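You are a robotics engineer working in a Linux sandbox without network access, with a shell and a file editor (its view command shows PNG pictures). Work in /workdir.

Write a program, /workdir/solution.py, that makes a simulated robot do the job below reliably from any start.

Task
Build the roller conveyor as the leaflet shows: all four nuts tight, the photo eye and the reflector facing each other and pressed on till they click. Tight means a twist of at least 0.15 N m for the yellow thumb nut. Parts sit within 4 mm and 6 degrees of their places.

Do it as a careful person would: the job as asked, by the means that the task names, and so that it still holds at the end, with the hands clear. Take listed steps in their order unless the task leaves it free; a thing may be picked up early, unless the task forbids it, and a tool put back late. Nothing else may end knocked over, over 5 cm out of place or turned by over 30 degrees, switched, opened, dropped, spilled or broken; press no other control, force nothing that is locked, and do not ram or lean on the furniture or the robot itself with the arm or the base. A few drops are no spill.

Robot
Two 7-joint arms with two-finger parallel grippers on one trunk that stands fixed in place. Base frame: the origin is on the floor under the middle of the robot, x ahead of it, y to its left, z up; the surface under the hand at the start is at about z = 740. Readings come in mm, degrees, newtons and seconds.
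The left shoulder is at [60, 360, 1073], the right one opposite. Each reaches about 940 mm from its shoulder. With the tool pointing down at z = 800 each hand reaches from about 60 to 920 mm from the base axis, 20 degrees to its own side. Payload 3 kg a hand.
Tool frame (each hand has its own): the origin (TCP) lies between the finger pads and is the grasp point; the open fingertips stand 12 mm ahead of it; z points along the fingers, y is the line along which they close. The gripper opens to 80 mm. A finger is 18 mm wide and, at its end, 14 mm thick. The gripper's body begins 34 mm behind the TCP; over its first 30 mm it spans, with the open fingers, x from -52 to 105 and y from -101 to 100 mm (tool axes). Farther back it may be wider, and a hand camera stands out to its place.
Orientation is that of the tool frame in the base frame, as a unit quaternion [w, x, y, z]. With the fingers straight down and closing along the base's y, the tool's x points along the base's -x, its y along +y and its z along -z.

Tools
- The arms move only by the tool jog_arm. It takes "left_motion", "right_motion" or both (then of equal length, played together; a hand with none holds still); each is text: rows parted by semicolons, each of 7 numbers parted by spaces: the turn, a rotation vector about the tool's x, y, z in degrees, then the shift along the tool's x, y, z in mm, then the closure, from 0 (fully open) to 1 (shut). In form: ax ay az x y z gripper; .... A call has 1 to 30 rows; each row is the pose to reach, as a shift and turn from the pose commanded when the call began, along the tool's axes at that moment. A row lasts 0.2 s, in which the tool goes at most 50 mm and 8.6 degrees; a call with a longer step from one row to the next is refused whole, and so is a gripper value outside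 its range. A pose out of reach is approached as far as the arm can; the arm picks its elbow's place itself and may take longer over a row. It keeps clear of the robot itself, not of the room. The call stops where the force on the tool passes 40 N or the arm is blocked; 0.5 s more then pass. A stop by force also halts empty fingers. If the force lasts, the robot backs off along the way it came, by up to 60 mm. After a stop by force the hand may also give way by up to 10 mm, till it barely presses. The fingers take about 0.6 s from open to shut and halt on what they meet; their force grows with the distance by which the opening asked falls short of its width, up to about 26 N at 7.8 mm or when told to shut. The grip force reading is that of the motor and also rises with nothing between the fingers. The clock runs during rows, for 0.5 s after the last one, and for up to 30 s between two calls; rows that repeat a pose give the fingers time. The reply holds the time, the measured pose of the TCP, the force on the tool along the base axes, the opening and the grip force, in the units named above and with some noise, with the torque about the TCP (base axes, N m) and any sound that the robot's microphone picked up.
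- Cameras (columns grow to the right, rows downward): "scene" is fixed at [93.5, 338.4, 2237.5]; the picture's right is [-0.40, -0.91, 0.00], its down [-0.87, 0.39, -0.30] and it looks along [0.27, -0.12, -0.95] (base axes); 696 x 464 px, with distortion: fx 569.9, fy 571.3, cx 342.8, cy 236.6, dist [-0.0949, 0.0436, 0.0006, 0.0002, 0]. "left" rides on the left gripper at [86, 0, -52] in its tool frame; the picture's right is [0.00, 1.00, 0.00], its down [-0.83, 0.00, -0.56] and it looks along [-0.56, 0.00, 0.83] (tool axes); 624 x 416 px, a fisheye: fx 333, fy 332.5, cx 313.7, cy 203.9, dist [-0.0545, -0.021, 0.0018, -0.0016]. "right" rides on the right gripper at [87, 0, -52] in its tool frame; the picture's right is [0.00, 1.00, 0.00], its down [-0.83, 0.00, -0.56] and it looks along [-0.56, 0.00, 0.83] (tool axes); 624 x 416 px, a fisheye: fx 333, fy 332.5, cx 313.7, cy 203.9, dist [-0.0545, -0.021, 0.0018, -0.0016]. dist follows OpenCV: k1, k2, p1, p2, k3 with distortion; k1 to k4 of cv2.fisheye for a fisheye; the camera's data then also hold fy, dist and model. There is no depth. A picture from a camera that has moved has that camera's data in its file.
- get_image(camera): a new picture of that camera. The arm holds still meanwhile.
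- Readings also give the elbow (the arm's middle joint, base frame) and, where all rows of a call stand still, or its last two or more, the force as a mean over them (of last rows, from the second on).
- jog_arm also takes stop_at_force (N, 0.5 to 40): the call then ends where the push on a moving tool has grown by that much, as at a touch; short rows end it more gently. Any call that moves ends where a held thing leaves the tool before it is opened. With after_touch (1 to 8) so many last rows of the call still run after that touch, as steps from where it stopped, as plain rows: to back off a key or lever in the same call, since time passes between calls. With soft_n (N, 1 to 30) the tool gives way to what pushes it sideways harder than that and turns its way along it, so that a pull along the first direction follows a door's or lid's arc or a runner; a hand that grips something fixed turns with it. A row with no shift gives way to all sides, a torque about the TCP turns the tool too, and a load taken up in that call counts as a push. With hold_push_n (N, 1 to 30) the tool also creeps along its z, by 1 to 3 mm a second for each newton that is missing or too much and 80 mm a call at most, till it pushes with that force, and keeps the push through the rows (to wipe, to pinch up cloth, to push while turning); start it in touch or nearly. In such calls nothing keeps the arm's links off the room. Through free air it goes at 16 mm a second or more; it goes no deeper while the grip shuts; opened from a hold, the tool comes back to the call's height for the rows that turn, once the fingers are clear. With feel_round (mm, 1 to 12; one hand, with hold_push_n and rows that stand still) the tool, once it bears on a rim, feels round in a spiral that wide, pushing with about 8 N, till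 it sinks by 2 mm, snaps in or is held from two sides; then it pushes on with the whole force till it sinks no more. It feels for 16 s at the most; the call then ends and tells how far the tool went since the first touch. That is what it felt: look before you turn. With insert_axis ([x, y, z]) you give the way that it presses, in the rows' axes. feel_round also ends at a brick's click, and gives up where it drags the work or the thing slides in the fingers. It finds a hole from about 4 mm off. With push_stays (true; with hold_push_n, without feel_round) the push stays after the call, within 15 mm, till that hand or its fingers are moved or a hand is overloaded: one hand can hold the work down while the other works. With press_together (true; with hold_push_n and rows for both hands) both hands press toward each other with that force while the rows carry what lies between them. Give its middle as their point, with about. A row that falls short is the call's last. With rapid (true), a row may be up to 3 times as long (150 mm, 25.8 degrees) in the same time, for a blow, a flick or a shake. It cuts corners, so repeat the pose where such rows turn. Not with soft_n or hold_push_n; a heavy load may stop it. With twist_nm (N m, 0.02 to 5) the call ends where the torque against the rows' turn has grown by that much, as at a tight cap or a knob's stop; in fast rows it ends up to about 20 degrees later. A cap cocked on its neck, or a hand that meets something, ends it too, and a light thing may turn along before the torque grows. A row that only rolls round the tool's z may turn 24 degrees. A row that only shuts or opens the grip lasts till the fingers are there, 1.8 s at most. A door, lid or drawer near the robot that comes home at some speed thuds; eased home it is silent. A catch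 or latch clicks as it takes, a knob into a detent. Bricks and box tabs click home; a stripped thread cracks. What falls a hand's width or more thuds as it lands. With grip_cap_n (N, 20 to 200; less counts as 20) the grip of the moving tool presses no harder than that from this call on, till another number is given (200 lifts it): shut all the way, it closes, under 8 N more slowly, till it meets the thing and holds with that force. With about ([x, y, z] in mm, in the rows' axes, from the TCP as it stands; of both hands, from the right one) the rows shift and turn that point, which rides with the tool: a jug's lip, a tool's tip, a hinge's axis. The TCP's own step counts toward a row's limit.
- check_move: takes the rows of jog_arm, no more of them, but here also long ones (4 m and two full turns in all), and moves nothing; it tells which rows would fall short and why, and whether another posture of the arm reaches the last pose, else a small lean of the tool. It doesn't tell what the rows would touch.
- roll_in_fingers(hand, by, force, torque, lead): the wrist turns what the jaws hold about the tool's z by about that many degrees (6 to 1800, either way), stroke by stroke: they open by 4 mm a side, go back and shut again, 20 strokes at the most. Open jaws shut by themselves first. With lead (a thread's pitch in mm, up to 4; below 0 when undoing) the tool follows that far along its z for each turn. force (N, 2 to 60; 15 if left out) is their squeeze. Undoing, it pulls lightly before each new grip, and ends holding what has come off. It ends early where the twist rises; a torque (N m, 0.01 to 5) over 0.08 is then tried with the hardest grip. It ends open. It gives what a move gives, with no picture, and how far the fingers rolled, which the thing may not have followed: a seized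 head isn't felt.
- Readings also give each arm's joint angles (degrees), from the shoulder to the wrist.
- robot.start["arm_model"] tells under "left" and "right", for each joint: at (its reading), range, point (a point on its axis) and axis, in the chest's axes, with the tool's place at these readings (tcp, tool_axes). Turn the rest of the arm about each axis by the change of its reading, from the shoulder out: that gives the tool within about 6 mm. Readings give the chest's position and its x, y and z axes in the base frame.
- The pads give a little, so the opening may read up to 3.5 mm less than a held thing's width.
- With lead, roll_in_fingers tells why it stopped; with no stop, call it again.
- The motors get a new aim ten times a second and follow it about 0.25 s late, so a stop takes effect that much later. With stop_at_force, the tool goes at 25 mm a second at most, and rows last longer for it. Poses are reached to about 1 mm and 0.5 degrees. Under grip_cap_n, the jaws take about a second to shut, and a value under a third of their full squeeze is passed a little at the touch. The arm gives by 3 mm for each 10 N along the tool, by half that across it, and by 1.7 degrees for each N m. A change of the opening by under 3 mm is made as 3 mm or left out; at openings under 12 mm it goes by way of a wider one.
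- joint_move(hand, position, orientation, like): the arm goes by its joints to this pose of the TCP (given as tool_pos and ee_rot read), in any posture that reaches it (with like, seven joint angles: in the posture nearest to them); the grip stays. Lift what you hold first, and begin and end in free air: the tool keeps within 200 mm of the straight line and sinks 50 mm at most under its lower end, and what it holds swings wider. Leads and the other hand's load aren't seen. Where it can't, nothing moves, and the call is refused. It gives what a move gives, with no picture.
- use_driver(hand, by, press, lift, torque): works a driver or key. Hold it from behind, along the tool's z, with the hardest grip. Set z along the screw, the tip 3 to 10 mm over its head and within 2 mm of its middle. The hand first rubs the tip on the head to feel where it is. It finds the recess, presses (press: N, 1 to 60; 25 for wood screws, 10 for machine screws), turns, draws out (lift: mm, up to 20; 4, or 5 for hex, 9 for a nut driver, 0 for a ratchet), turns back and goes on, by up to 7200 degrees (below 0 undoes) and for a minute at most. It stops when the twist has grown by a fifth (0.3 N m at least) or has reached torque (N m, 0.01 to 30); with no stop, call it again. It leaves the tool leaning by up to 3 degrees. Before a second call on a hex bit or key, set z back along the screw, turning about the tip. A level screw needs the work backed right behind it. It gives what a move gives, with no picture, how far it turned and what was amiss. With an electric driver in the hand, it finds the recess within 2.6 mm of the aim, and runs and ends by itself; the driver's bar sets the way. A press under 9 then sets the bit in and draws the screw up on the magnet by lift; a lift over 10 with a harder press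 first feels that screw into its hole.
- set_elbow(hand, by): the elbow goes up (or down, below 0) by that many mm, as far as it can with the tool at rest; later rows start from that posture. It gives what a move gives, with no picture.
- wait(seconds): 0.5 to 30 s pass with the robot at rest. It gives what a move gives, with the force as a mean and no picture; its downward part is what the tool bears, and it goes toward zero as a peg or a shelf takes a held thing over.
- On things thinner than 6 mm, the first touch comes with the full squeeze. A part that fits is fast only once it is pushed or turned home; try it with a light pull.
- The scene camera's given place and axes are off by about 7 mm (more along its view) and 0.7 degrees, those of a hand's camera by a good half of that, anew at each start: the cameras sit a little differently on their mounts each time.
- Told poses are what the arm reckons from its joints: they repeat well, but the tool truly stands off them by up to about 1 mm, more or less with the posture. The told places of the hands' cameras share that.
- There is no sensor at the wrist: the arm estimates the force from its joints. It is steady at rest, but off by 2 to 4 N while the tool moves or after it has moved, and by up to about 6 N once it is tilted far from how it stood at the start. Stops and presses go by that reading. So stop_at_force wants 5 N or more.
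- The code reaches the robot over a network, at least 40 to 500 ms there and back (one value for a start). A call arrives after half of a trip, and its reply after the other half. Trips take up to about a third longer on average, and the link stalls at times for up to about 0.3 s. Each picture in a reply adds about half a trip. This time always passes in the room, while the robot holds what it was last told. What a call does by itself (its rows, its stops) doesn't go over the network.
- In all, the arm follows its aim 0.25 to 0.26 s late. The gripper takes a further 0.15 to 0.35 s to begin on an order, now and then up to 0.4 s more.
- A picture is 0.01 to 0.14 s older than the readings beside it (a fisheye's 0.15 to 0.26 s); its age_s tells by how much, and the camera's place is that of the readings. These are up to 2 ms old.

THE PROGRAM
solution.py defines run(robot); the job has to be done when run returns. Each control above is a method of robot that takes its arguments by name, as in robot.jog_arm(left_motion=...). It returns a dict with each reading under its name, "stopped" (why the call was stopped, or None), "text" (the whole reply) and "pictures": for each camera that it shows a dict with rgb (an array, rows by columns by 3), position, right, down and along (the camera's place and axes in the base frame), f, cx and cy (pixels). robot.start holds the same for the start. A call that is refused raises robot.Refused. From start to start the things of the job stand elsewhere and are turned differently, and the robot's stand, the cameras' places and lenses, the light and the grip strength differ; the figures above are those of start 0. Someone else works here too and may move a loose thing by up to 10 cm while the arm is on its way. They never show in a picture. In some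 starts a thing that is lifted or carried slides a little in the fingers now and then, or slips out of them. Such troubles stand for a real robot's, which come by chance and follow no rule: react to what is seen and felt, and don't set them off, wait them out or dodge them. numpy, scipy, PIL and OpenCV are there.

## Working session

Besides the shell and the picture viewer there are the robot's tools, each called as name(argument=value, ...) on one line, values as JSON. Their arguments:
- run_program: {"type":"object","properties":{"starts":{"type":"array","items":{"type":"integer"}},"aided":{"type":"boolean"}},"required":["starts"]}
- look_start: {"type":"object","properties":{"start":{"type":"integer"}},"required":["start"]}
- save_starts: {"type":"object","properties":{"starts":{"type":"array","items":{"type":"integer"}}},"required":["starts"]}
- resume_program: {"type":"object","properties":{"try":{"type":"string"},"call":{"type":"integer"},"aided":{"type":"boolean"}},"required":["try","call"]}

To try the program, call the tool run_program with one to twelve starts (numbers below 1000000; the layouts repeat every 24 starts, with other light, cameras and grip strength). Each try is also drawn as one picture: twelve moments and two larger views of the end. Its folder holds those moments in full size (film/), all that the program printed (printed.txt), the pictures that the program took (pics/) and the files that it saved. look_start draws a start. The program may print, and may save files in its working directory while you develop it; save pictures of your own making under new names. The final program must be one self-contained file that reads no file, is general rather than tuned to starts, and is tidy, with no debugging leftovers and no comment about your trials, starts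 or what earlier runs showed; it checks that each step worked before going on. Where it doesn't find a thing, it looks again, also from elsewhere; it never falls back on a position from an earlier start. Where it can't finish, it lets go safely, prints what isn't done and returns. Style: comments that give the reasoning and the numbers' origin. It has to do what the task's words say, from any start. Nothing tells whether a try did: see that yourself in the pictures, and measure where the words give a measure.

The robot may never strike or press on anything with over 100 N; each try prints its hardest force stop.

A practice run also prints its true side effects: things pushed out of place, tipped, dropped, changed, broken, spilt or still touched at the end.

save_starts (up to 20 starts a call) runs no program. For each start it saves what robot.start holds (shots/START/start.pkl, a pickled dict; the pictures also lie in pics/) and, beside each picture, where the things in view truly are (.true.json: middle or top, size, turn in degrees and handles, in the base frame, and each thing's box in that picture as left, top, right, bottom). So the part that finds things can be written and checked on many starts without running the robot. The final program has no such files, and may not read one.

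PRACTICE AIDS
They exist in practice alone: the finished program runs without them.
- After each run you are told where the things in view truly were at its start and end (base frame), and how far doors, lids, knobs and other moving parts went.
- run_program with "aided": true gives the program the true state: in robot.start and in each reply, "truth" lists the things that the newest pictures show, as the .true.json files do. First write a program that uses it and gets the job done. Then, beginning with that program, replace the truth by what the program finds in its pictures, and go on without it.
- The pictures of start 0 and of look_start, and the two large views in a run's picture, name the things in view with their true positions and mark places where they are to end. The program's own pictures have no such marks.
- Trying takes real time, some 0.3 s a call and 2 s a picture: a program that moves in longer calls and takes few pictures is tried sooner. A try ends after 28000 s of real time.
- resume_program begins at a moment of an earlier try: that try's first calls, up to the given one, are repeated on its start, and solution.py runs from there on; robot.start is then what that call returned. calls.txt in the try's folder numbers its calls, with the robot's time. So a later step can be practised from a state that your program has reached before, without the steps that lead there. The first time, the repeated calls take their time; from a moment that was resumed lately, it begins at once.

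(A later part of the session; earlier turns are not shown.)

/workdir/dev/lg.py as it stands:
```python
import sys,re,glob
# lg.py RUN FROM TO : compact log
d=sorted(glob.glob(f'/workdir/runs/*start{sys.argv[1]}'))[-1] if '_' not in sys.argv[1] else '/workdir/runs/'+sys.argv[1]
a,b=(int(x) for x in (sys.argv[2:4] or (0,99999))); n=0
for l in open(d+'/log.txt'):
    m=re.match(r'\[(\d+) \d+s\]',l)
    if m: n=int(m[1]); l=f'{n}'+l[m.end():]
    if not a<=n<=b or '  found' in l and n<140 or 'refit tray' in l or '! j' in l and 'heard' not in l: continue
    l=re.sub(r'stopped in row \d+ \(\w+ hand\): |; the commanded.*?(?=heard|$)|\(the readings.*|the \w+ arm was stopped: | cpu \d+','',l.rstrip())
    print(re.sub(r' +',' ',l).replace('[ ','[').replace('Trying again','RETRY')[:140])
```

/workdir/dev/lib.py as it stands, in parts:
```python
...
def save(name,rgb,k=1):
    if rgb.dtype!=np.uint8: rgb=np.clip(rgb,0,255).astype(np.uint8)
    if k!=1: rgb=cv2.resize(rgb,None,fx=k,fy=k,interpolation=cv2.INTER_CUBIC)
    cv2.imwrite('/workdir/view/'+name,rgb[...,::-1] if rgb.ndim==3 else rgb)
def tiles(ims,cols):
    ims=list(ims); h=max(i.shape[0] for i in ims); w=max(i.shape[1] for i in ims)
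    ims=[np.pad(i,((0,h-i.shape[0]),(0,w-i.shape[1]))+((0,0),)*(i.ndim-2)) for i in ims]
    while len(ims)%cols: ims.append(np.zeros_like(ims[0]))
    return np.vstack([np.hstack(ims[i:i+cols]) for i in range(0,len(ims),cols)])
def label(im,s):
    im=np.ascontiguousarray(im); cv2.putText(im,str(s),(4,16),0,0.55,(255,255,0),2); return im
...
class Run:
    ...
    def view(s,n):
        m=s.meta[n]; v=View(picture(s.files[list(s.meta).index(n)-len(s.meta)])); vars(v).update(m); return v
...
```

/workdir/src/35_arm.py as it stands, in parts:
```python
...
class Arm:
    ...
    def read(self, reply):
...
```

```bash
cd /workdir; cat src/15_sizes.py src/35_arm.py src/65_pilot.py src/50_parts.py
```

```text
BENCH = 740.0           # height of the bench top, as the task gives it

# The frame, measured from close pictures. Its origin is the middle of the plate's hole grid,
# x runs across the conveyor (away from the robot), y along it (to the left), z up.
PITCH = 12.7                                    # the plate has 15 x 28 square holes at half an inch
HOLE_X, HOLE_Y = (np.arange(15) - 7) * PITCH, (np.arange(28) - 13.5) * PITCH
PLATE_LEVEL = 11.3                              # of the holes above the bench
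BAR_X, BAR_TOP, AXLE = 52.0, 58.7, 50.7         # the two side bars, 12 thick, and the rollers' height
SLOT_Y = 150.0 - 38.0 * np.arange(8)            # roller slots, from the left
STOP_Y, STOP_SEAT = -150.0, 36.6                # the end stop's slot, and its underside when seated
STUD_Y, STUD_TOP = (131.0, -97.0), 81.2
POST_X, POST_Y, POST_SEAT, POST_TOP = 85.0, -40.0, 64.7, 73.0
LEAFLET_LEAN = 28.3                             # degrees back from upright
class Setback(Exception):
    """A step did not go as planned; a fresh look and another try may mend it."""


class GivenUp(Exception):
    """A step cannot be done, so the later ones must not be begun."""


class Arm:
    """One arm with its hand and camera. Poses are in the base frame, less this arm's own bias."""

    def __init__(self, robot, side):
        start = robot.start
        self.robot, self.side = robot, side
        self.kin = Kinematics(start["arm_model"][side], pose(start["chest position"], np.array(start["chest axes"]).T))
        self.bias = np.zeros(3)
        self.closure = 0.0
        self.neutral = None             # how this hand's camera renders a plain grey
        self.load = self.grip = None    # the thing in the fingers, and its pose in the tool frame
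        self.read(start)
        self.aim = self.T.copy()        # the commanded pose, from which the robot counts its rows
        self.told_mount = inv(self.T) @ View(start["pictures"][side]).told
        self.mount = self.told_mount.copy()

    def read(self, reply):
        w, x, y, z = reply[self.side + "_ee_rot"]
        self.T = pose(np.add(reply[self.side + "_tool_pos"], self.bias), Rotation.from_quat([x, y, z, w]).as_matrix())
        self.q = np.array(reply[self.side + "_joint angles"], float)
        self.force = np.array(reply[self.side + "_ft_force"], float)
        self.width = float(reply[self.side + "_width"])
        self.heard = " ".join(line for line in reply["text"].split("\n") if line.startswith("heard"))
        self.reply = reply
        return reply["stopped"]

    def play(self, rows, **options):
        text = "; ".join(" ".join(f"{v:.3f}" for v in row) for row in rows)
        try:
            return self.read(self.robot.jog_arm(**{self.side + "_motion": text}, **options))
        except self.robot.Refused as refusal:
            raise Setback(f"a move of the {self.side} arm was refused: {refusal}") from refusal

    def glide(self, T, speed=100.0, **options):
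        """A straight move at `speed` mm/s, where a degree counts as 4 mm; returns why it stopped, if it did."""
        while True:
            step = inv(self.aim) @ T
            whole = np.r_[turn_vector(step[:3, :3]), step[:3, 3]]
            n = int(max(norm(whole[3:]), 4 * norm(whole[:3])) / (0.2 * speed)) + 1
            rows = [np.r_[whole * k / n, self.closure] for k in range(1, min(n, 30) + 1)]
            stopped = self.play(rows, **options)
            self.aim = self.aim @ nudge(np.r_[rows[-1][3:6], rows[-1][:3]])
            if stopped:
                self.resync()
            if stopped or n <= 30:
                return stopped

    def resync(self):
        """After a call that ended where it chose, the robot counts its rows from about where it stands."""
        turned = norm(turn_vector(self.T[:3, :3] @ self.aim[:3, :3].T)) > 1
        self.aim = pose(self.T[:3, 3], (self.T if turned else self.aim)[:3, :3])

    def move(self, T, speed=100.0, **options):
        stopped = self.glide(T, speed, **options)
        if stopped or apart(self.T, T)[0] > 6:
            self.resync()
            raise Setback(f"the {self.side} arm fell short: {stopped or 'out of reach'}")

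    def settle(self, T, tolerance):
        """Goes to T so that the fingers or their load stand within the tolerance, as seen from above.

        Each move ends off by some tenths of a mm, mostly by chance: so it corrects by a part and goes anew."""
        points = apply(self.grip, self.load.kind.corners) if self.load else 10 * CORNERS
        offset = np.zeros(6)
        for attempt in range(8):
            guard = {"stop_at_force": 12} if self.load and not attempt else {}      # a seat may be taken already
            self.move(pose(T[:3, 3] + offset[:3] + attempt % 2 * Z, rot(offset[3:], 1) @ T[:3, :3]), 50, **guard)
            if norm((apply(T, points) - apply(self.T, points))[:, :2]).max() < tolerance + 0.04 * attempt:
                break
            offset = 0.6 * (offset + np.r_[(T - self.T)[:3, 3], turn_vector(T[:3, :3] @ self.T[:3, :3].T)])

    def lower(self, level, force, speed=15.0):
        """Straight down to the height `level`, or till it bears with the force; returns why it stopped, if it did."""
        return self.glide(shifted(self.aim, (level - self.aim[2, 3]) * Z), speed, stop_at_force=force)

    def feel_in(self, force):
        """From a rim that the load bears on: feels round for the hole, and presses down into it."""
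        self.play([np.r_[np.zeros(6), self.closure]] * 2, hold_push_n=force, feel_round=3, insert_axis=(-self.aim[2, :3]).tolist())
        self.resync()

    def turned(self, degrees):
        return self.aim @ pose(R=rot(Z, degrees))

    def roll(self, degrees):
        """Runs a nut down its thread (M6, so a pitch of 1 mm), stroke by stroke. It ends with the fingers open."""
        stopped = self.read(self.robot.roll_in_fingers(hand=self.side, by=degrees, force=15, torque=0.25, lead=1.0))
        self.resync()
        self.closure = 1 - self.width / 80
        return stopped

    def wring(self):
        """Grips a nut hard and turns on till the pads slip. Returns the twist that the nut has taken, in N m.

        Under load the reading scatters by 0.1 N m and fades within seconds. So it is taken after each of
        several short steps, and against that after a like step with open fingers."""
        opening, twists = self.width, []
        self.move(self.turned(-30))
        for step in range(7):
            self.move(self.turned(7), 40)
            twists.append(self.reply[self.side + "_moment"][2])
            if step == 0:
                self.fingers(0)
        self.fingers(opening)
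        return np.mean(twists[2:]) - twists[0]

    def is_held_fast(self):
        """A light pull: whether the load keeps the hand from rising."""
        level = self.T[2, 3]
        self.glide(shifted(self.aim, 5 * Z), 8, stop_at_force=10)
        fast = self.T[2, 3] < level + 1.5
        self.move(shifted(self.aim, (level - self.aim[2, 3]) * Z * fast), 20)
        return fast

    def swing(self, T, q):
        """Through free air by the joints, into the posture q."""
        x, y, z, w = Rotation.from_matrix(T[:3, :3]).as_quat()
        try:
            stopped = self.read(self.robot.joint_move(hand=self.side, position=(T[:3, 3] - self.bias).tolist(),
                                                      orientation=[w, x, y, z], like=np.asarray(q).tolist()))
        except self.robot.Refused:
            return self.move(T, 150)
        self.aim = T.copy()
        if stopped:
            self.resync()
            raise Setback(f"the {self.side} arm fell short: {stopped}")

    def fingers(self, opening):
        self.closure = 1 - opening / 80
        self.play([np.r_[np.zeros(6), self.closure]] * 2)

    def look(self):
        self.read(self.robot.wait(seconds=0.5))     # a picture is up to 0.26 s old, and has to show the hand at rest
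        view = View(self.robot.get_image(camera=self.side)["pictures"][self.side])
        view.tool = shifted(view.told @ inv(self.told_mount), self.bias)
        view.T = view.tool @ self.mount
        view.opening, view.neutral = self.width, self.neutral
        return view

    def body(self):
        """The hand with what it holds, in the tool frame."""
        return hand_boxes(self.width) + (self.load.kind.shape.boxes.moved(self.grip) if self.load else Boxes())
class Pilot:
    """Takes the hands through free air. One arm works at a time while the other waits at its side."""

    def __init__(self, site, arms):
        self.site, self.arms = site, arms

    def travel(self, arm, T):
        self.park(*(other for other in self.arms if other is not arm))
        self.fly(arm, T)

    def park(self, *arms):
        for arm in sorted(arms, key=lambda arm: abs(arm.T[1, 3])):
            if apart(arm.T, PARK[arm.side])[0] > 10:
                self.fly(arm, PARK[arm.side])

    def fly(self, arm, T):
        """Straight up, across at the lowest height that is clear, and straight down to T."""
        site = self.site
        # If need be, it leaves it to the robot to keep one arm off the other.
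        for around, level, inward in product((site.around(arm), site.tall + site.walls), range(860, 1141, 40), (0, 100)):
            up, over = raised(arm.aim, level), raised(T, level)
            # Beside a wall or the leaflet the hand first draws in, to have room for turning.
            start, end = (shifted(P, inward * unit(((480, 0, 0) - P[:3, 3]) * (1, 1, 0))) for P in (up, over))
            sides = np.array([shifted(P, share * (Q - P)[:3, 3]) for P, Q in ((up, start), (over, end)) for share in (0, 0.3, 0.6, 1)])
            if not self.is_clear(arm, sides, around):
                continue
            (first,), _ = arm.kin.solve(start[None], arm.q)
            last, reached = arm.kin.solve(np.array([end, over]))
            if not (reached.all() and self.hops(arm, first, last[0], around)):
                continue
            self.straight(arm, up, start)
            hops = self.hops(arm, arm.q, last[0], around)
            if hops:
                for q in hops[1:-1]:
                    arm.swing(arm.kin.poses(q[None])[0], q)
                arm.swing(end, last[0])
                return self.straight(arm, over, T)
        raise Setback(f"the {arm.side} arm has no free way")

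    @staticmethod
    def straight(arm, *poses):
        for T in poses:
            if apart(arm.aim, T)[0] > 0.5:
                arm.move(T, 150)

    def is_clear(self, arm, poses, around):
        body = arm.body()
        return (body.clearance(poses, self.site.things(arm.load), 18.0).min() > 17
                and body.clearance(poses, around + COLUMNS, 1.0).min() > 0)

    def hops(self, arm, first, last, around):
        """Postures from the first to the last between which the arm swings freely; none if it cannot."""
        # At most 60 degrees a joint keep the arm close to the path that was checked.
        count = int(np.abs((last - first) * (1, 1, 1, 1, 1, 1, 0.5)).max() / 60) + 1
        route = np.linspace(first, last, count * (2 if arm.load else 1) + 1)
        if arm.load:        # a load is best kept on the straight line, not swung out toward the bench's edge
            poses = arm.kin.poses(route)
            poses[:, :3, 3] = np.linspace(poses[0, :3, 3], poses[-1, :3, 3], len(poses))
            between, reached = arm.kin.solve(poses[1:-1], route[1:-1])
            if reached.all() and np.abs(between - route[1:-1]).max() < 30:
                route[1:-1] = between
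        path = np.vstack([np.linspace(a, b, int(np.abs(b - a).max() / 3) + 2) for a, b in zip(route, route[1:])])
        free = arm.kin.gap(path, around).min() > -10 and self.is_clear(arm, arm.kin.poses(path), around)
        return list(route) if free else []
UPRIGHT = np.eye(3)


class Kind:
    """A sort of part.

    rests: the turns in which it can lie; twins: the turns that leave it looking the same;
    bulk: the half sizes of its body without pins or tabs; grips: (the hand's pose in the part's
    frame, the width between the pads, a cost, whether the part can be mounted in this grip);
    rise: how far over its seat it is clear of the frame; push: the force that seats it."""

    def __init__(self, name, count, colour, shape, rests, twins=(UPRIGHT,), bulk=(), grips=(), rise=0.0, push=0.0):
        self.name, self.count, self.colour, self.shape, self.rests = name, count, colour, shape, rests
        self.twins = np.array([pose(R=R) for R in twins])
        self.bulk, self.rise, self.push = np.array(bulk, float), rise, push
        self.grips, self.widths, self.costs, self.mounts = (np.array([grip[i] for grip in grips]) for i in range(4))
        self.corners = np.vstack([apply(B, half * CORNERS) for B, half in shape.boxes.items])

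    def lying(self, R, x=0.0, y=0.0, level=BENCH):
        return pose((x, y, level - (self.corners @ R[2]).min()), R)


PITCHES = (0, -15, 15, -30, 30, -45, 45)
END_FOR_END = (UPRIGHT, rot(Z, 180))


def side_grips(off_middle, height, width):
    """For a long part that has fallen on its side. They leave room beside them for the other hand."""
    return [(pose(R=rot(X, -90) @ R) @ pose((off_middle, 0, height), hand_down()), width, 1, False) for R in END_FOR_END]


def roller(name, count, colour):
    ends = [drum(radius, X, sorted((s * a, s * b)), tint)
            for s in (-1, 1) for radius, a, b, tint in ((10.4, 40, 43, BLACK), (3, 43, 56.5, ANY))]
    # With the TCP 5 mm over the axle the fingers just pass between two rollers in their slots.
    grips = [(pose((x, 0, z), hand_down(0, pitch)), 22, (x / 35) ** 2 + (z - 5) / 4, True)
             for x in (0, -14, 14, -28, 28) for z in (5, 7) for pitch in PITCHES]
    return Kind(name, count, colour, Shape(drum(11, X, (-40, 40), colour), *ends), [UPRIGHT],
                [rot(X, roll) @ R for roll in (0, -8, 8, -15, 15) for R in END_FOR_END], (43, 11, 11), grips, 17, 6)


def sensor(name, colour, shape, face, thickness):
    """The sensors lie on their sides and stand on the posts, so the hand takes them at a slant."""
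    def around(centre, R, width, cost, mounts):
        return [(pose(centre, R @ rot(Y, pitch)) @ pose((0, 0, -9)), width, cost, mounts) for pitch in range(0, 360, 15)]

    grips = []
    for R in END_FOR_END:
        for z, cost in ((4.5, 0), (9, 0.4), (12, 1)):
            grips += around((face, 0, z), R @ rot(Z, 90), thickness, cost, True)
            grips += around((0, 0, z), R, 24, cost, True)
    for R in (rot(X, 90), rot(X, -90)):
        grips += around((0, 0, 0), R, 42, 0.5, False)
    rests = [rot(Y, 90) @ rot(Z, turn) for turn in (90, -90, 0, 180)] + [UPRIGHT, rot(X, 180)]
    return Kind(name, 1, colour, shape, rests, bulk=(12 + 2 * face, 12, 21), grips=grips, rise=15, push=15)


# The parts as measured in close pictures. Long ones lie along their x; the two sensors stand along
# their z and look along their x.
BLUE_ROLLER, GREY_ROLLER = roller("blue roller", 2, BLUE), roller("grey roller", 6, GREY)
RAIL = Kind(
    "guide rail", 2, WHITE,
    Shape(block((-148, 148), (-7, 7), (-8, 8), WHITE),
          *(drum(3.7, Z, (z - 0.1, z + 0.1), ANY, (x, 0, 0)) for x in (-114, 114) for z in (-8, 8))),
    [UPRIGHT, rot(X, 90)], END_FOR_END, (148, 7, 8),
    # Held off its middle toward the camera, the rail shows its near hole in the picture.
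    [(pose((x, 0, 9), hand_down(0, pitch)), 14, ((x + 30) / 35) ** 2, x < 0 and abs(pitch) < 20)
     for x in (-38, -54, -70, 0) for pitch in PITCHES] + side_grips(40, 8, 16), 28, 8)
NUT = Kind(
    "thumb nut", 4, YELLOW,
    Shape(drum(11.9, Z, (-3, 8), YELLOW), drum(8, Z, (-7.9, -3), ANY), drum(8, Z, (-8, -7.9), PLAIN),
          *(drum(3.1, Z, (z, z + 0.1), ANY) for z in (-8.1, 8))),
    [UPRIGHT, rot(X, 180), rot(Y, 90)], [rot(Z, yaw) for yaw in range(0, 360, 10)], (12.3, 12.3, 8),
    [(pose((0, 0, z), hand_down(0, pitch)), 24.6, (z - 7) / 4, pitch == 0 and z < 10)
     for z in (7, 9.5, 13) for pitch in PITCHES + (-8, 8, -22, 22)]
    # These four turn it by a quarter: from its back onto its rim, and from there onto its foot.
    + [(pose((-5 * np.sign(pitch), 0, z), hand_down(0, pitch)), 24.6, 1.5, False)
       for z, pitch in ((9.5, 45), (9.5, -45), (-9, 135), (-9, -135))], 13, 5)
STOP = Kind(
    "end stop", 1, RED,
    Shape(block((-45, 45), (-10, 10), (-23.7, 23.7), RED),
          *(block(xs, (-4, 4), (-12.9, 3.4), RED) for xs in ((-58, -45), (45, 58)))),
    [UPRIGHT, rot(X, 90), rot(X, 180)], END_FOR_END, (45, 10, 23.7),
    [(pose((x, 0, 17), hand_down(0, pitch)), 20, (x / 20) ** 2, abs(x) < 20 and abs(pitch) < 20)
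     for x in (0, -16, 16, -32, 32) for pitch in PITCHES] + side_grips(33, 6, 47.4), 18, 15)
EYE = sensor("photo eye", BLACK, Shape(
    block((-11.8, 11.8), (-11.6, 11.6), (-20.8, 20), BLACK, 1.2), drum(9, X, (11.8, 16), RED, (0, 0, 7))), 2.1, 27.8)
REFLECTOR = sensor("reflector", ORANGE, Shape(
    block((-11.8, 11.8), (-11.6, 11.6), (-20.8, -11), ORANGE, 1.2), block((-6.6, 6.8), (-11.6, 11.6), (-11, 20), ORANGE, 0.8),
    block((6.8, 7.1), (-10, 10), (-7.5, 19), GREY)), 0.2, 13.7)
TRAY = Kind("tray", 2, WOOD, Shape(block((-90, 90), (-39, 39), (-4, 4), WOOD)), [UPRIGHT])
TRAY_PEGS = Boxes(box((-80, 80), ys, (4, 9)) for ys in ((-37, -25), (25, 37)))
ROLLERS, SENSORS = (BLUE_ROLLER, GREY_ROLLER), (REFLECTOR, EYE)
PARTS = (RAIL, STOP, REFLECTOR, NUT, BLUE_ROLLER, GREY_ROLLER, EYE)


class Thing:
    def __init__(self, kind, T):
        self.kind, self.T = kind, T
        self.misses = 0         # failed tries to take it; each asks for more room at the next
        self.sought = False     # whether it has been looked for since it was lost

    def boxes(self):
        return (self.kind.shape.boxes + (TRAY_PEGS if self.kind is TRAY else Boxes())).moved(self.T)


def all_boxes(things):
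    return sum((thing.boxes() for thing in things), Boxes())


def leaflet_steps(blue_slots, reflector_side):
    """Steps 2 to 7 of the leaflet: for each sort of part its seats in the frame, in working order."""
    # Each grey roller goes next to one that is in, so that few have to pass between two neighbours.
    grey_slots = sorted(set(range(8)) - set(blue_slots), key=lambda i: min(abs(i - j) for j in blue_slots))
    middle = np.mean(STUD_Y)

    def post(side):
        return [pose((side * POST_X, POST_Y, POST_SEAT + 21), rot(Z, 90 + 90 * side))]

    return [(BLUE_ROLLER, [pose((0, SLOT_Y[i], AXLE)) for i in blue_slots]),
            (GREY_ROLLER, [pose((0, SLOT_Y[i], AXLE)) for i in grey_slots]),
            (RAIL, [pose((x, middle, BAR_TOP + 8), rot(Z, 90)) for x in (BAR_X, -BAR_X)]),
            (NUT, [pose((x, y, BAR_TOP + 24)) for x in (BAR_X, -BAR_X) for y in STUD_Y]),
            (STOP, [pose((0, STOP_Y, STOP_SEAT + 23.7))]),
            (REFLECTOR, post(reflector_side)), (EYE, post(-reflector_side))]
```

```bash
cd /workdir; cat dev/stress.py; python dev/lg.py 034_start101 | cut -c1-130 | head -120
```

```text
BUDGET = 1900
def experiment(B):
    dice = np.random.default_rng(int(abs(TAP.start['left_tool_pos'][0] * 1000 + TAP.start['right_tool_pos'][1] * 77)))
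    plan = {(BLUE_ROLLER, 1) if dice.random() < 0.25 else (GREY_ROLLER, int(dice.integers(1, 7))), (RAIL, int(dice.integers(1, 3))), (NUT, int(dice.integers(1, 5))), (STOP, 1), (SENSORS[dice.integers(2)], 1)}
    counts, offer = Counter(), B.offer
    def dropping(arm, target):
        kind = arm.load.kind; counts[kind] += 1
        if (kind, counts[kind]) not in plan: return offer(arm, target)
        hand = target @ inv(arm.grip)
        for _ in range(40):
            share = dice.uniform(0.1, 0.9); p = arm.T[:3, 3] + share * (hand - arm.T)[:3, 3]
            R = rot(X, dice.uniform(-35, 35)) @ rot(Y, dice.uniform(-35, 35)) @ (arm.T if dice.random() < 0.5 else hand)[:3, :3]
            poses = np.array([pose((*p[:2], z), R) for z in range(860, 981, 20)])
            ok = (arm.body().clearance(poses, B.site.obstacles(arm.load)) > 19) & (B.planner.effort(arm, poses) < 4)
            if ok.any() and B.site.inset(p) > 90: break
        else: return offer(arm, target)
        B.carry(arm, poses[ok.argmax()])
        log('DROP', kind.name, at(arm.T), 'plate', apply(inv(B.site.plate), arm.T[:3, 3]))
        arm.fingers(arm.width + 25); arm.fingers(0)
        raise Setback('dropped on purpose')
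    B.offer = dropping
    persist(B.lookout.take_bearings); persist(B.lookout.take_stock)
    for task in B.site.empty_seats():
        if task[0] is NUT and sum(t.kind is RAIL for t in B.site.mounted) < 2: continue
        try: B.fill(*task)
        except GivenUp: pass
    B.stand_down()
21 calib left [0.4 -1.4 -4.4 -0.1 -0.4 0.2] [0. 0. 0.5] [514.9 5.4 751.3]
47 calib right [-1.5 -0. -8.2 -0.1 -0.5 0.1] [0.5 0.3 -1.2] [514.9 5.4 751.3]
56 bench [71. 4. -11.3] [347. 598. 0.]
116 missing {}
116 PICK right blue roller (505,-314,759) -> (515,-35,802) lean 0 cost 0.9
133 load [0.4 0.4 0.3] [-0. -0.1 0.1]
139 insert True [-0.4 -0.1 -0.6] F [-0.1 -0.5 4.7]
144 seat blue roller [0.8 0.5 -0.8] [0. 0.4 0.1] 0.91
144 PUSH left blue roller (543,427,751) [-0. 27. 0.] lean 0 cost 0.9
159 PICK left blue roller (542,450,751) -> (515,-111,802) lean 0 cost 0.1
179 load [0.2 0.8 0.5] [-0. 0.1 0.1]
184 insert True [0.9 -0.3 -0.5] F [-0.2 -0.8 5.2]
189 seat blue roller [0.2 -1.2 -1.3] [0. 0.1 0.2] 0.89
189 PICK left grey roller (633,286,751) -> (515,3,802) lean 0 cost 0.5
203 DROP grey roller (620,252,860) plate [105.1 247.2 108.7]
204 ! jog_arm heard: thud
RETRY: dropped on purpose
215 found grey roller (623,258,751) 80 up [-0. 0. 1.] 0.87
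215 missing {}
215 PICK right grey roller (708,-415,751) -> (515,3,802) lean 0 cost 0.5
233 load [0.3 0.4 0. ] [0. 0. 0.2]
242 insert True [0.4 0.4 -0.4] F [0.8 -1.2 0.7] stop
247 seat grey roller [0.2 0.1 0.1] [0. 0.7 -0.2] 0.84
247 PICK right grey roller (500,-271,759) -> (515,-73,802) lean 0 cost 1.1
263 load [0.7 0.3 -0.6] [0. 0.3 0. ]
267 insert True [-0.2 -0.3 0.5] F [1.1 0.1 2.9] stop
272 seat grey roller [0.1 0.1 0. ] [0. 0.7 0.2] 0.88
272 PICK left grey roller (623,258,751) -> (515,41,802) lean 0 cost 1.5
292 load [-0.1 0.7 -0. ] [-0. -0. 0.2]
294 insert True [0.5 -0.3 -0.1] F [1. -0.5 3.2] stop
299 seat grey roller [0.3 0.4 0.2] [0. 0.7 0.1] 0.84
299 PICK left grey roller (345,369,751) -> (515,79,802) lean 8 cost 3.3
318 load [0.4 0.6 -0.1] [0. -0.1 -0. ]
322 insert True [-0.1 -0.3 -1. ] F [-1.2 1.5 3. ]
327 seat grey roller [-0.6 -0.2 0.1] [0. 1. 0.] 0.82
327 PUSH right grey roller (538,197,751) [68. 1.6 0. ] lean 10 cost 2.7
343 refit grey roller (602,197,751) [0.5 -2.2 0.1] 0.2
343 PICK left grey roller (602,195,751) -> (515,117,802) lean 0 cost 1.1
362 load [0.4 0.5 0.2] [-0. 0.2 -0.1]
364 insert True [0.3 -0.4 -0.8] F [0.3 -0.3 4.4]
369 seat grey roller [0.4 0.4 0. ] [0. 0.8 0.2] 0.82
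369 PUSH right grey roller (448,-194,751) [-14.6 -3.6 0. ] lean 20 cost 3.8
384 refit grey roller (436,-197,751) [-1.6 1.3 0.1] 0.1
384 PICK right grey roller (434,-196,751) -> (515,155,802) lean 0 cost 1.5
403 load [0.2 0.2 0.3] [0. -0. 0.1]
411 insert True [0.2 -0.3 -0.7] F [0.3 -0.8 5. ]
416 seat grey roller [-0.2 0.8 -0.4] [-0. -0.1 -0.2] 0.93
416 PICK left guide rail (343,-189,748) -> (567,22,818) lean 0 cost 0.4
426 gone photo eye (394,-125,752)
436 load [-0.4 0.5 0.4] [0. -0.4 0.3]
442 insert True [0.5 0.2 -0.8] F [-1.2 1. 6.4]
447 seat guide rail [0.8 0.5 -0.6] [0.3 0.1 0. ] 1.00
454 found photo eye (379,-73,752) -2 up [-0. -1. 0.] 0.85
454 missing {}
454 PICK right guide rail (283,9,748) -> (463,22,818) lean 0 cost 0.5
470 DROP guide rail (387,-21,859) plate [-127.9 -26.3 107.8]
RETRY: dropped on purpose
476 gone photo eye (379,-74,752)
482 found guide rail (366,15,747) 93 up [0. 1. 0.] 0.89
482 missing {'photo eye': 1}
488 missing {'photo eye': 1}
491 missing {'photo eye': 1}
494 missing {'photo eye': 1}
497 missing {'photo eye': 1}
500 missing {'photo eye': 1}
522 rejected photo eye (541,102,752) 0.00
532 rejected photo eye (491,137,760) 0.00
542 rejected photo eye (492,97,760) 0.00
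542 missing {'photo eye': 1}
542 missing {'photo eye': 1}
552 rejected photo eye (547,16,752) 0.00
552 missing {'photo eye': 1}
552 PUSH right guide rail (366,15,747) [-27. -1.3 0. ] lean 0 cost 7.8
556 gone guide rail (366,15,747)
RETRY: the guide rail does not lie as it did
575 found guide rail (368,14,763) -87 up [0.1 -0. 1. ] 0.75 checked
575 missing {'photo eye': 1}
575 PUSH right guide rail (368,14,763) [10.6 -202.7 0. ] lean 0 cost 8.5
591 gone guide rail (378,-186,763)
609 found guide rail (368,14,763) 93 up [-0.1 0. 1. ] 0.77 checked
609 missing {'photo eye': 1}
609 PUSH right guide rail (368,14,763) [9.1 -172.8 0. ] lean 10 cost 8.2
RETRY: the guide rail does not slide freely
633 found guide rail (372,-78,747) 92 up [0. 1. 0.] 0.97
633 missing {'photo eye': 1}
633 PUSH left guide rail (372,-78,747) [-39. -1.6 0. ] lean 0 cost 10.2
639 refit guide rail (372,-78,747) [7.6 0.6 0.1] 3.2
642 refit guide rail (380,-78,747) [6.3 1.2 -0. ] 2.6
RETRY: the guide rail does not lie as it did
663 found guide rail (372,-79,764) -88 up [0.1 -0. 1. ] 0.87 checked
663 missing {'photo eye': 1}
663 PUSH left guide rail (372,-79,764) [3.9 -102.9 0. ] lean 10 cost 11.2
677 refit guide rail (375,-180,764) [-5.8 0.2 0.3] 0.2
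677 PICK right guide rail (370,-180,765) -> (463,22,818) lean 7 cost 5.9
682 gone guide rail (370,-180,765)
RETRY: the guide rail does not lie as it did
702 found guide rail (372,-79,764) -88 up [0.1 0. 1. ] 0.80 checked
702 missing {'photo eye': 1}
702 PUSH right guide rail (372,-79,764) [3.1 -82.9 0. ] lean 10 cost 12.7
717 refit guide rail (375,-159,765) [-4.1 0.8 0.2] 0.2
717 PICK left guide rail (371,-158,765) -> (463,22,818) lean 7 cost 7.7
724 refit guide rail (371,-158,765) [3.6 -4. 0.1] 0.1
727 gone guide rail (374,-162,765)
RETRY: the guide rail does not lie as it did
749 found guide rail (372,-79,764) -88 up [0.1 -0. 1. ] 0.78 checked
749 missing {'photo eye': 1}
749 PUSH left guide rail (372,-79,764) [3.3 -82.9 0. ] lean 0 cost 13.5
764 refit guide rail (375,-160,765) [-4.7 0.6 0.3] 0.1
764 PICK left guide rail (370,-159,765) -> (463,22,818) lean 7 cost 8.7
768 gone guide rail (370,-159,765)
RETRY: the guide rail does not lie as it did
789 found guide rail (372,-79,765) -88 up [0.1 -0. 1. ] 0.77 checked
789 missing {'photo eye': 1}
789 PUSH left guide rail (372,-79,765) [3.2 -82.9 0. ] lean 0 cost 14.5
803 gone guide rail (375,-159,765)
820 found guide rail (372,-79,764) -88 up [0.1 0. 1. ] 0.78 checked
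820 missing {'photo eye': 1}
820 PUSH right guide rail (372,-79,764) [3.2 -82.9 0. ] lean 0 cost 14.4
837 refit guide rail (375,-159,765) [-4.4 0.3 0.3] 0.1
837 PICK right guide rail (370,-158,765) -> (463,22,818) lean 7 cost 8.7
```

```bash
cd /workdir; python dev/lg.py 034_start101 | cut -c1-130 | tail -n +121 | head -90; ls runs/034_start101; cat dev/lib.py | head -80
```

```text
841 gone guide rail (370,-158,765)
RETRY: the guide rail does not lie as it did
861 found guide rail (372,-79,764) -88 up [0.1 0. 1. ] 0.78 checked
861 missing {'photo eye': 1}
861 PUSH right guide rail (372,-79,764) [3.1 -82.9 0. ] lean 0 cost 15.3
875 refit guide rail (375,-159,765) [-4.5 0.4 0.3] 0.1
875 PICK left guide rail (370,-159,765) -> (463,22,818) lean 7 cost 10.7
882 refit guide rail (370,-159,765) [4.5 -5.4 0.1] 0.1
885 gone guide rail (374,-164,765)
RETRY: the guide rail does not lie as it did
907 found guide rail (372,-79,764) 92 up [-0.1 -0. 1. ] 0.78 checked
907 missing {'photo eye': 1}
907 PUSH right guide rail (372,-79,764) [3.3 -82.9 0. ] lean 0 cost 16.5
913 refit thumb nut (391,83,748) [-1.8 0.1 -0. ] 0.0
913 refit thumb nut (326,232,748) [-1.6 -0. -0. ] 0.0
923 refit guide rail (374,-159,765) [4.9 1.3 0.3] 0.2
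923 PICK right guide rail (379,-157,765) -> (463,22,818) lean 7 cost 10.7
927 refit guide rail (379,-157,765) [-4.8 5.3 0.1] 0.3
939 load [-3.6 0.4 -2.7] [0. 1.1 0.5]
948 insert True [0.2 0.3 1.3] F [-0.1 -1.7 2.9] stop
953 seat guide rail [0.3 -0.5 1.8] [5.5 0. 0.3] 0.76
957 seat guide rail [0.3 0.3 2. ] [7.5 0. 0.2] 0.81
960 seat guide rail [0.5 -0.5 0.8] [0. -0.3 -0.1] 0.67
960 PICK right thumb nut (324,232,748) -> (567,136,834) lean 0 cost 0.0
976 load [0.7 0.4 0.3] [0. 0. -0.]
983 insert False [-0.1 0.4 11.9] F [1.3 0.4 0. ]
987 load [0.3 0.1 -0.1] [0. 0.1 -0. ]
993 insert True [-0.2 -1.5 6. ] F [-2.5 -4.3 2.7]
996 ! roll_in_fingers the twist at the wrist rose to the torque asked for
1006 twist 0.26
1006 tight True (568,136,841)
1011 seat thumb nut [-1.3 0.3 0.5] [-0. -0.8 0. ] 0.95
1011 PICK right thumb nut (395,196,748) -> (567,-92,834) lean 0 cost 0.0
1026 DROP thumb nut (501,21,880) plate [-14.3 16. 128.3]
RETRY: dropped on purpose
1040 found photo eye (381,-151,752) 5 up [-0. -1. 0.] 0.74
1040 missing {'thumb nut': 1}
1053 found thumb nut (498,58,811) 89 up [-0.6 0. 0.8] 0.89 checked
1053 missing {}
1053 PICK right thumb nut (389,83,748) -> (567,-92,834) lean 0 cost 0.1
1070 load [0.4 0.4 0.1] [0. 0. -0.]
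1077 insert True [1.2 -1.2 6.1] F [0.3 -2.4 2.7]
1080 ! roll_in_fingers the twist at the wrist rose to the torque asked for
1090 twist 0.27
1090 tight True (566,-92,844)
1095 seat thumb nut [-0.7 -0.7 0.5] [0.3 -0.3 -0. ] 0.95
1095 PICK left thumb nut (447,262,748) -> (463,136,834) lean 0 cost 0.2
1112 load [0.1 0.6 0. ] [0. 0. -0.]
1117 insert True [0.1 0.1 5.5] F [1.8 -0.2 2.6]
1120 ! roll_in_fingers the twist at the wrist rose to the torque asked for
1130 twist 0.24
1130 tight True (463,136,847)
1135 seat thumb nut [0.7 0.4 0.4] [0.2 0.6 0. ] 0.93
1135 GIVEN UP no thumb nut can be reached
1135 PICK right end stop (375,-405,764) -> (515,-145,812) lean 15 cost 1.2
1150 DROP end stop (413,-334,860) plate [-101.3 -339.1 108.4]
RETRY: dropped on purpose
1172 found end stop (506,-386,757) -107 up [-0.1 1. 0.1] 0.87 checked
1172 missing {}
1172 PUSH right end stop (506,-386,757) [25.8 -7.9 0. ] lean 10 cost 7.9
1187 refit end stop (528,-393,758) [-2.6 2.2 -0.3] 7.6
1187 PICK right end stop (526,-391,757) -> other hand lean 10 cost 7.8
1213 put down at (335,6,764)
1221 load [-0.3 0.5 3. ] [0.1 -0.6 -0.1]
1228 refit end stop (335,6,764) [0. 2.1 -0.1] 0.1
1228 PICK right end stop (335,8,764) -> (515,-145,812) lean 0 cost 1.2
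1247 load [0.2 0.5 0.1] [0. -0. 0.2]
1256 insert True [-0.3 -0.4 -0.8] F [1.8 -1.5 2.6] stop
1261 seat end stop [-0.5 -0. -1.5] [-0. 0.2 -0.2] 0.98
1261 PICK right reflector (620,-195,752) -> (600,-35,837) lean 30 cost 4.8
1275 DROP reflector (613,-113,880) plate [98.7 -118.6 128.6]
1276 ! jog_arm heard: thud
RETRY: dropped on purpose
1287 found reflector (674,-214,752) -67 up [-0. -1. 0.] 0.83
1287 missing {}
1287 PICK right reflector (674,-214,752) -> (335,66,752) lean 0 cost 5.8
1291 refit reflector (674,-214,752) [-1.9 -2.8 -0. ] 8.0
RETRY: the fingers closed to 23.0 mm and not on the reflector
1311 found reflector (676,-216,752) 15 up [-1. 0. 0.] 0.89
1311 missing {}
1311 PUSH right reflector (676,-216,752) [-14.5 -3.9 0. ] lean 10 cost 5.0
1315 refit reflector (676,-216,752) [-2.6 -0.5 0. ] 0.2
1326 PUSH right reflector (662,-220,752) [-14.5 -3.9 0. ] lean 0 cost 4.8
1341 refit reflector (650,-223,752) [-2.2 -0.5 -0. ] 0.1
1341 PUSH right reflector (648,-223,752) [14.5 3.9 0. ] lean 10 cost 5.0
1346 refit reflector (648,-223,752) [1.4 -1.6 0. ] 1.9
1349 refit reflector (649,-225,752) [-0.1 -0.3 -0. ] 2.0
1356 refit reflector (661,-223,752) [-2.6 -1.5 0. ] 2.4
1356 PUSH right reflector (658,-224,752) [-14.8 -2.3 0. ] lean 0 cost 4.8
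1361 refit reflector (658,-224,752) [-1.9 2. 0. ] 2.2
calls.txt
film
film.png
log.txt
pics
printed.txt
replies.pkl
snaps.pkl
solution.py
views.pkl
import glob,json,pickle,time,sys,re
for f in sorted(glob.glob('/workdir/src/[0-9]*.py')): exec(compile(open(f).read(),f,'exec'))
np.set_printoptions(suppress=True,precision=2,linewidth=170)
def picture(path):
    path=path[:-4] if path.endswith('.png') else path
    d=json.load(open(path+'.json')); d['rgb']=cv2.imread(path+'.png')[...,::-1].copy(); return d
def save(name,rgb,k=1):
    if rgb.dtype!=np.uint8: rgb=np.clip(rgb,0,255).astype(np.uint8)
    if k!=1: rgb=cv2.resize(rgb,None,fx=k,fy=k,interpolation=cv2.INTER_CUBIC)
    cv2.imwrite('/workdir/view/'+name,rgb[...,::-1] if rgb.ndim==3 else rgb)
def tiles(ims,cols):
    ims=list(ims); h=max(i.shape[0] for i in ims); w=max(i.shape[1] for i in ims)
    ims=[np.pad(i,((0,h-i.shape[0]),(0,w-i.shape[1]))+((0,0),)*(i.ndim-2)) for i in ims]
    while len(ims)%cols: ims.append(np.zeros_like(ims[0]))
    return np.vstack([np.hstack(ims[i:i+cols]) for i in range(0,len(ims),cols)])
def label(im,s):
    im=np.ascontiguousarray(im); cv2.putText(im,str(s),(4,16),0,0.55,(255,255,0),2); return im
def six(T): return np.r_[T[:3,3],turn_vector(T[:3,:3])]
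def start_truth(s):
    out=[]
    for c in ('scene','left','right'):
        for t in json.load(open(f'/workdir/shots/{s}/pics/000_{c}.true.json'))['things']:
            if not any(o['name']==t['name'] and o['centre']==t['centre'] for o in out): out.append(t)
    return out
def start(s): return pickle.load(open(f'/workdir/shots/{s}/start.pkl','rb'))
def tool_of(o,side):
    w,x,y,z=o[side+'_ee_rot']; return pose(o[side+'_tool_pos'],Rotation.from_quat([x,y,z,w]).as_matrix())
def survey(s):
    f=glob.glob(f'/workdir/runs/00[89]_start{s}/survey.pkl')
    if not f: return None
    out=[]; st=start(s)
    for side,o in pickle.load(open(f[0],'rb')):
        v=View(o['pictures'][side]); v.side=side
        v.mount=inv(tool_of(st,side))@View(st['pictures'][side]).told
        v.tool=v.told@inv(v.mount)
        out.append(v)
    return out
def world(s):
    C=pickle.load(open('/workdir/dev/calib.pkl','rb')).get(s)
    if C is None: return None,None
    V=survey(s)
    for v in V:
        E,b=C[v.side]; v.T=shifted(v.told@E,b); v.tool=shifted(v.tool,b)
    for side,ks in (('left',(0,1)),('right',(8,9))):
        b=bench_shade([V[k] for k in ks],C['plate'])
        for v in V:
            if v.side==side: v.bench=b
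    return V,C['plate']
DEBUG=False
def draw(v,shape,T,r=40,screens=None,size=300,gamma=.7):
    uv=v.project(T[:3,3]); d=norm(v.eye-T[:3,3]); k=size/2/(333*r/d)
    M=np.array([[-k,0,size/2+k*uv[0]],[0,-k,size/2+k*uv[1]]])
    im=cv2.warpAffine(v.rgb,M,(size,size),flags=cv2.INTER_CUBIC); im=(255*(im/255)**gamma).astype(np.uint8)
    if shape is None: return im
    p,n,c=shape.outline(v,T,screens)
    for q,cc in zip(v.project(apply(T,p))@M[:,:2].T+M[:,2],c): cv2.circle(im,(int(q[0]*4),int(q[1]*4)),4,(0,255,0) if cc else (255,0,255),-1,shift=2)
    return im
KINDS={k.name:k for k in PARTS+(TRAY,)}; KINDS.update(rail=RAIL,nut=NUT)
def shot(path,s=0,state=None):
    side='left' if 'left' in path.split('/')[-1] else 'right'
    st=start(s); v=View(picture(path)); m=inv(tool_of(st,side))@View(st['pictures'][side]).told
    C=pickle.load(open(state or '/workdir/dev/state0.pkl','rb')); mount,b=C[side]
    v.tool=shifted(v.told@inv(m),b); v.T=v.tool@mount; v.bench=shot.bench[side]; return v
def records(path):
    out=[]
    with open(path,'rb') as f:
        while True:
            try: out.append(pickle.load(f))
            except EOFError: return out
def rundir(r): return glob.glob(f'/workdir/runs/{r}' if '_' in str(r) else f'/workdir/runs/*_start{r}')[-1] if '_' in str(r) else sorted(glob.glob(f'/workdir/runs/*_start{r}'))[-1]
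class Run:
    def __init__(s,r):
        s.d=rundir(r); s.replies=records(s.d+'/replies.pkl'); s.meta={m['n']:m for m in records(s.d+'/views.pkl')}; s.snaps=records(s.d+'/snaps.pkl')
        s.start=s.replies[0][2]; s.Refused=KeyError
        if glob.glob(s.d+'/origin.txt'):
            o=Run(open(s.d+'/origin.txt').read()); s.start=o.start; n0=min([x['n'] for x in s.snaps]+[n-2 for n in s.meta]); s.replies=[None]*n0+s.replies
        else:
            for c in s.start['pictures']: s.start['pictures'][c]=picture(f'{s.d}/pics/000_{c}')
        s.files=sorted(glob.glob(s.d+'/pics/*.png'),key=lambda f:int(f.split('/')[-1].split('_')[0]))
        s.neutral={}
```

View /workdir/runs/034_start101/film.png

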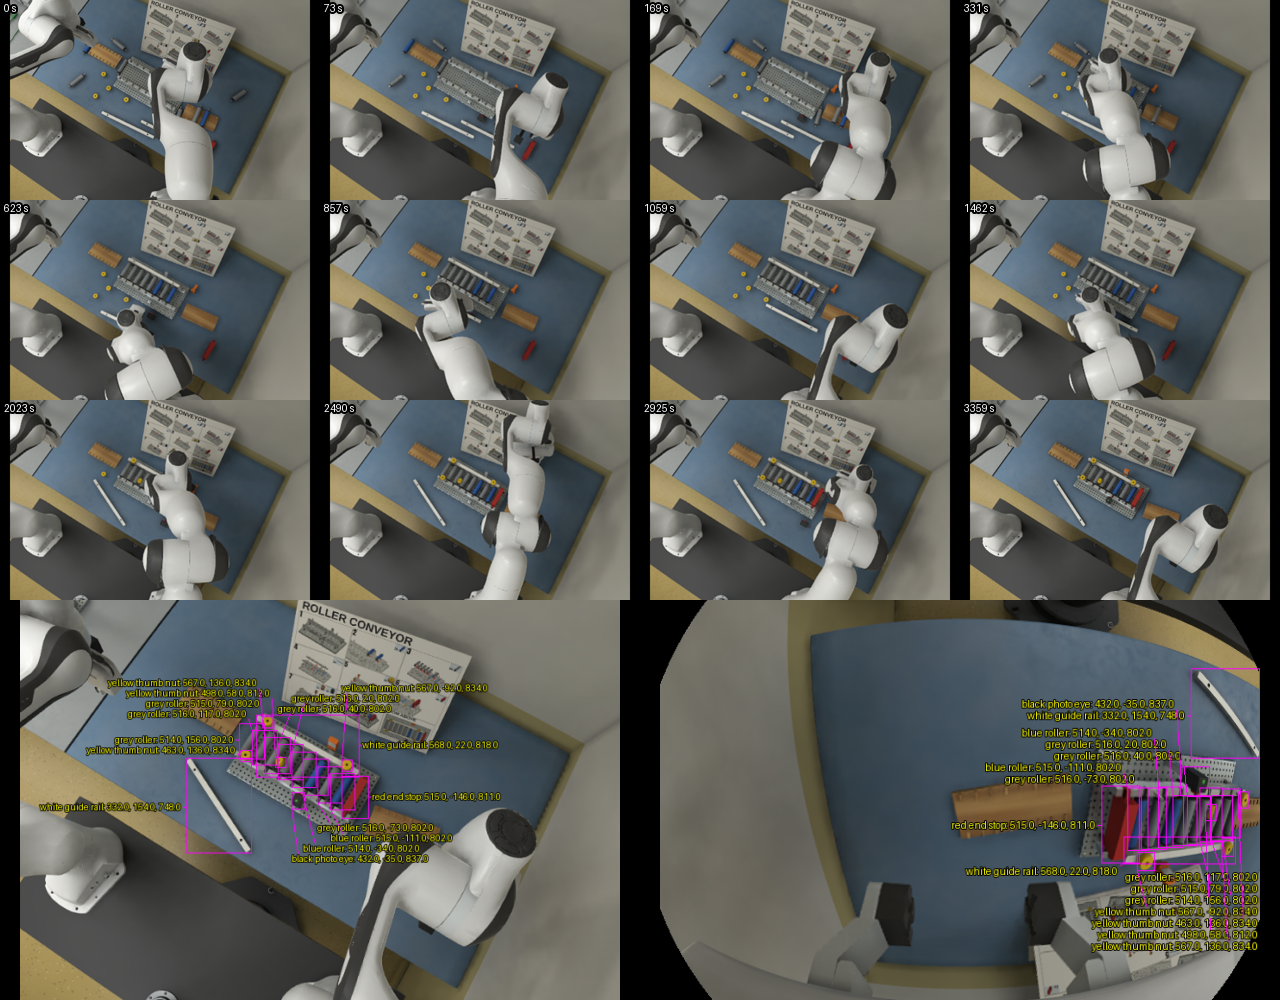

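```bash
cd /workdir; cat > dev/q.py <<'E'
exec(open('dev/lib.py').read())
R=Run('034_start101')
ns=[n for n in R.meta if 920<=n<=990]
print(ns)
save('q.png',tiles([label(cv2.resize(R.view(n).rgb[::-1,::-1],None,fx=0.66,fy=0.66),n) for n in ns],3))
E
OMP_NUM_THREADS=1 python dev/q.py; sed -n 80,140p dev/lib.py; sed -n 925,962p runs/034_start101/calls.txt | cut -c1-150
```

```text
[923, 927, 930, 939, 953, 957, 960, 964, 967, 976, 987]
        s.neutral={}
        if any('bench' in m for m in s.meta.values()):
            f=s.d+'/neutral.pkl'
            if not glob.glob(f): pickle.dump({side:camera_shade([s.view(n) for n,m in s.meta.items() if m['side']==side and m['bench'] is None][-5:],s.snaps[0]['site']['plate']) for side in ('left','right')},open(f,'wb'))
            s.neutral=pickle.load(open(f,'rb'))
            for m in s.meta.values(): m['neutral']=None if m['bench'] is None else s.neutral[m['side']]
    def view(s,n):
        m=s.meta[n]; v=View(picture(s.files[list(s.meta).index(n)-len(s.meta)])); vars(v).update(m); return v
    def builder(s,n):
        S=[x for x in s.snaps if x['n']<=n][-1]; B=Builder(s); site=B.site
        for k,v in S['site'].items(): setattr(site,k,Boxes(v) if k in ('frame','tall','walls') else v)
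        def th(d): t=Thing(KINDS[d['kind']],d['T']); vars(t).update({k:v for k,v in d.items() if k!='kind'}); return t
        site.loose=[th(d) for d in S['loose']]; site.mounted=[th(d) for d in S['mounted']]; site.lost=[th(d) for d in S['lost'] if isinstance(d,dict)]; site.doubts=[]
        for a,d in zip(B.arms,S['arms']): vars(a).update(d); a.neutral=s.neutral.get(a.side,a.neutral); a.load=None if d['load'] is None else site.loose[d['load']]
        B.n=S['n']; return B
    def truth(s,n): return s.replies[n][2].get('truth')
925 1473.0 s jog_arm
926 1474.1 s wait
927 1474.2 s get_image
928 1475.7 s jog_arm
929 1476.8 s wait
930 1476.9 s get_image
931 1478.1 s jog_arm
932 1480.0 s jog_arm
933 1481.6 s jog_arm
934 1482.8 s jog_arm
935 1483.8 s jog_arm
936 1485.2 s joint_move
937 1486.4 s joint_move
938 1487.5 s wait
939 1487.6 s get_image
940 1490.4 s jog_arm
941 1491.2 s jog_arm
942 1492.0 s jog_arm
943 1492.7 s jog_arm
944 1493.5 s jog_arm
945 1494.3 s jog_arm
946 1495.0 s jog_arm
947 1495.8 s jog_arm
948 1499.8 s jog_arm
949 1501.3 s jog_arm
950 1502.3 s jog_arm
951 1503.5 s jog_arm
952 1504.6 s wait
953 1504.7 s get_image
954 1506.9 s joint_move
955 1508.7 s jog_arm
956 1509.8 s wait
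957 1509.8 s get_image
958 1512.3 s joint_move
959 1513.4 s wait
960 1513.5 s get_image
961 1517.5 s joint_move
962 1518.9 s jog_arm
```

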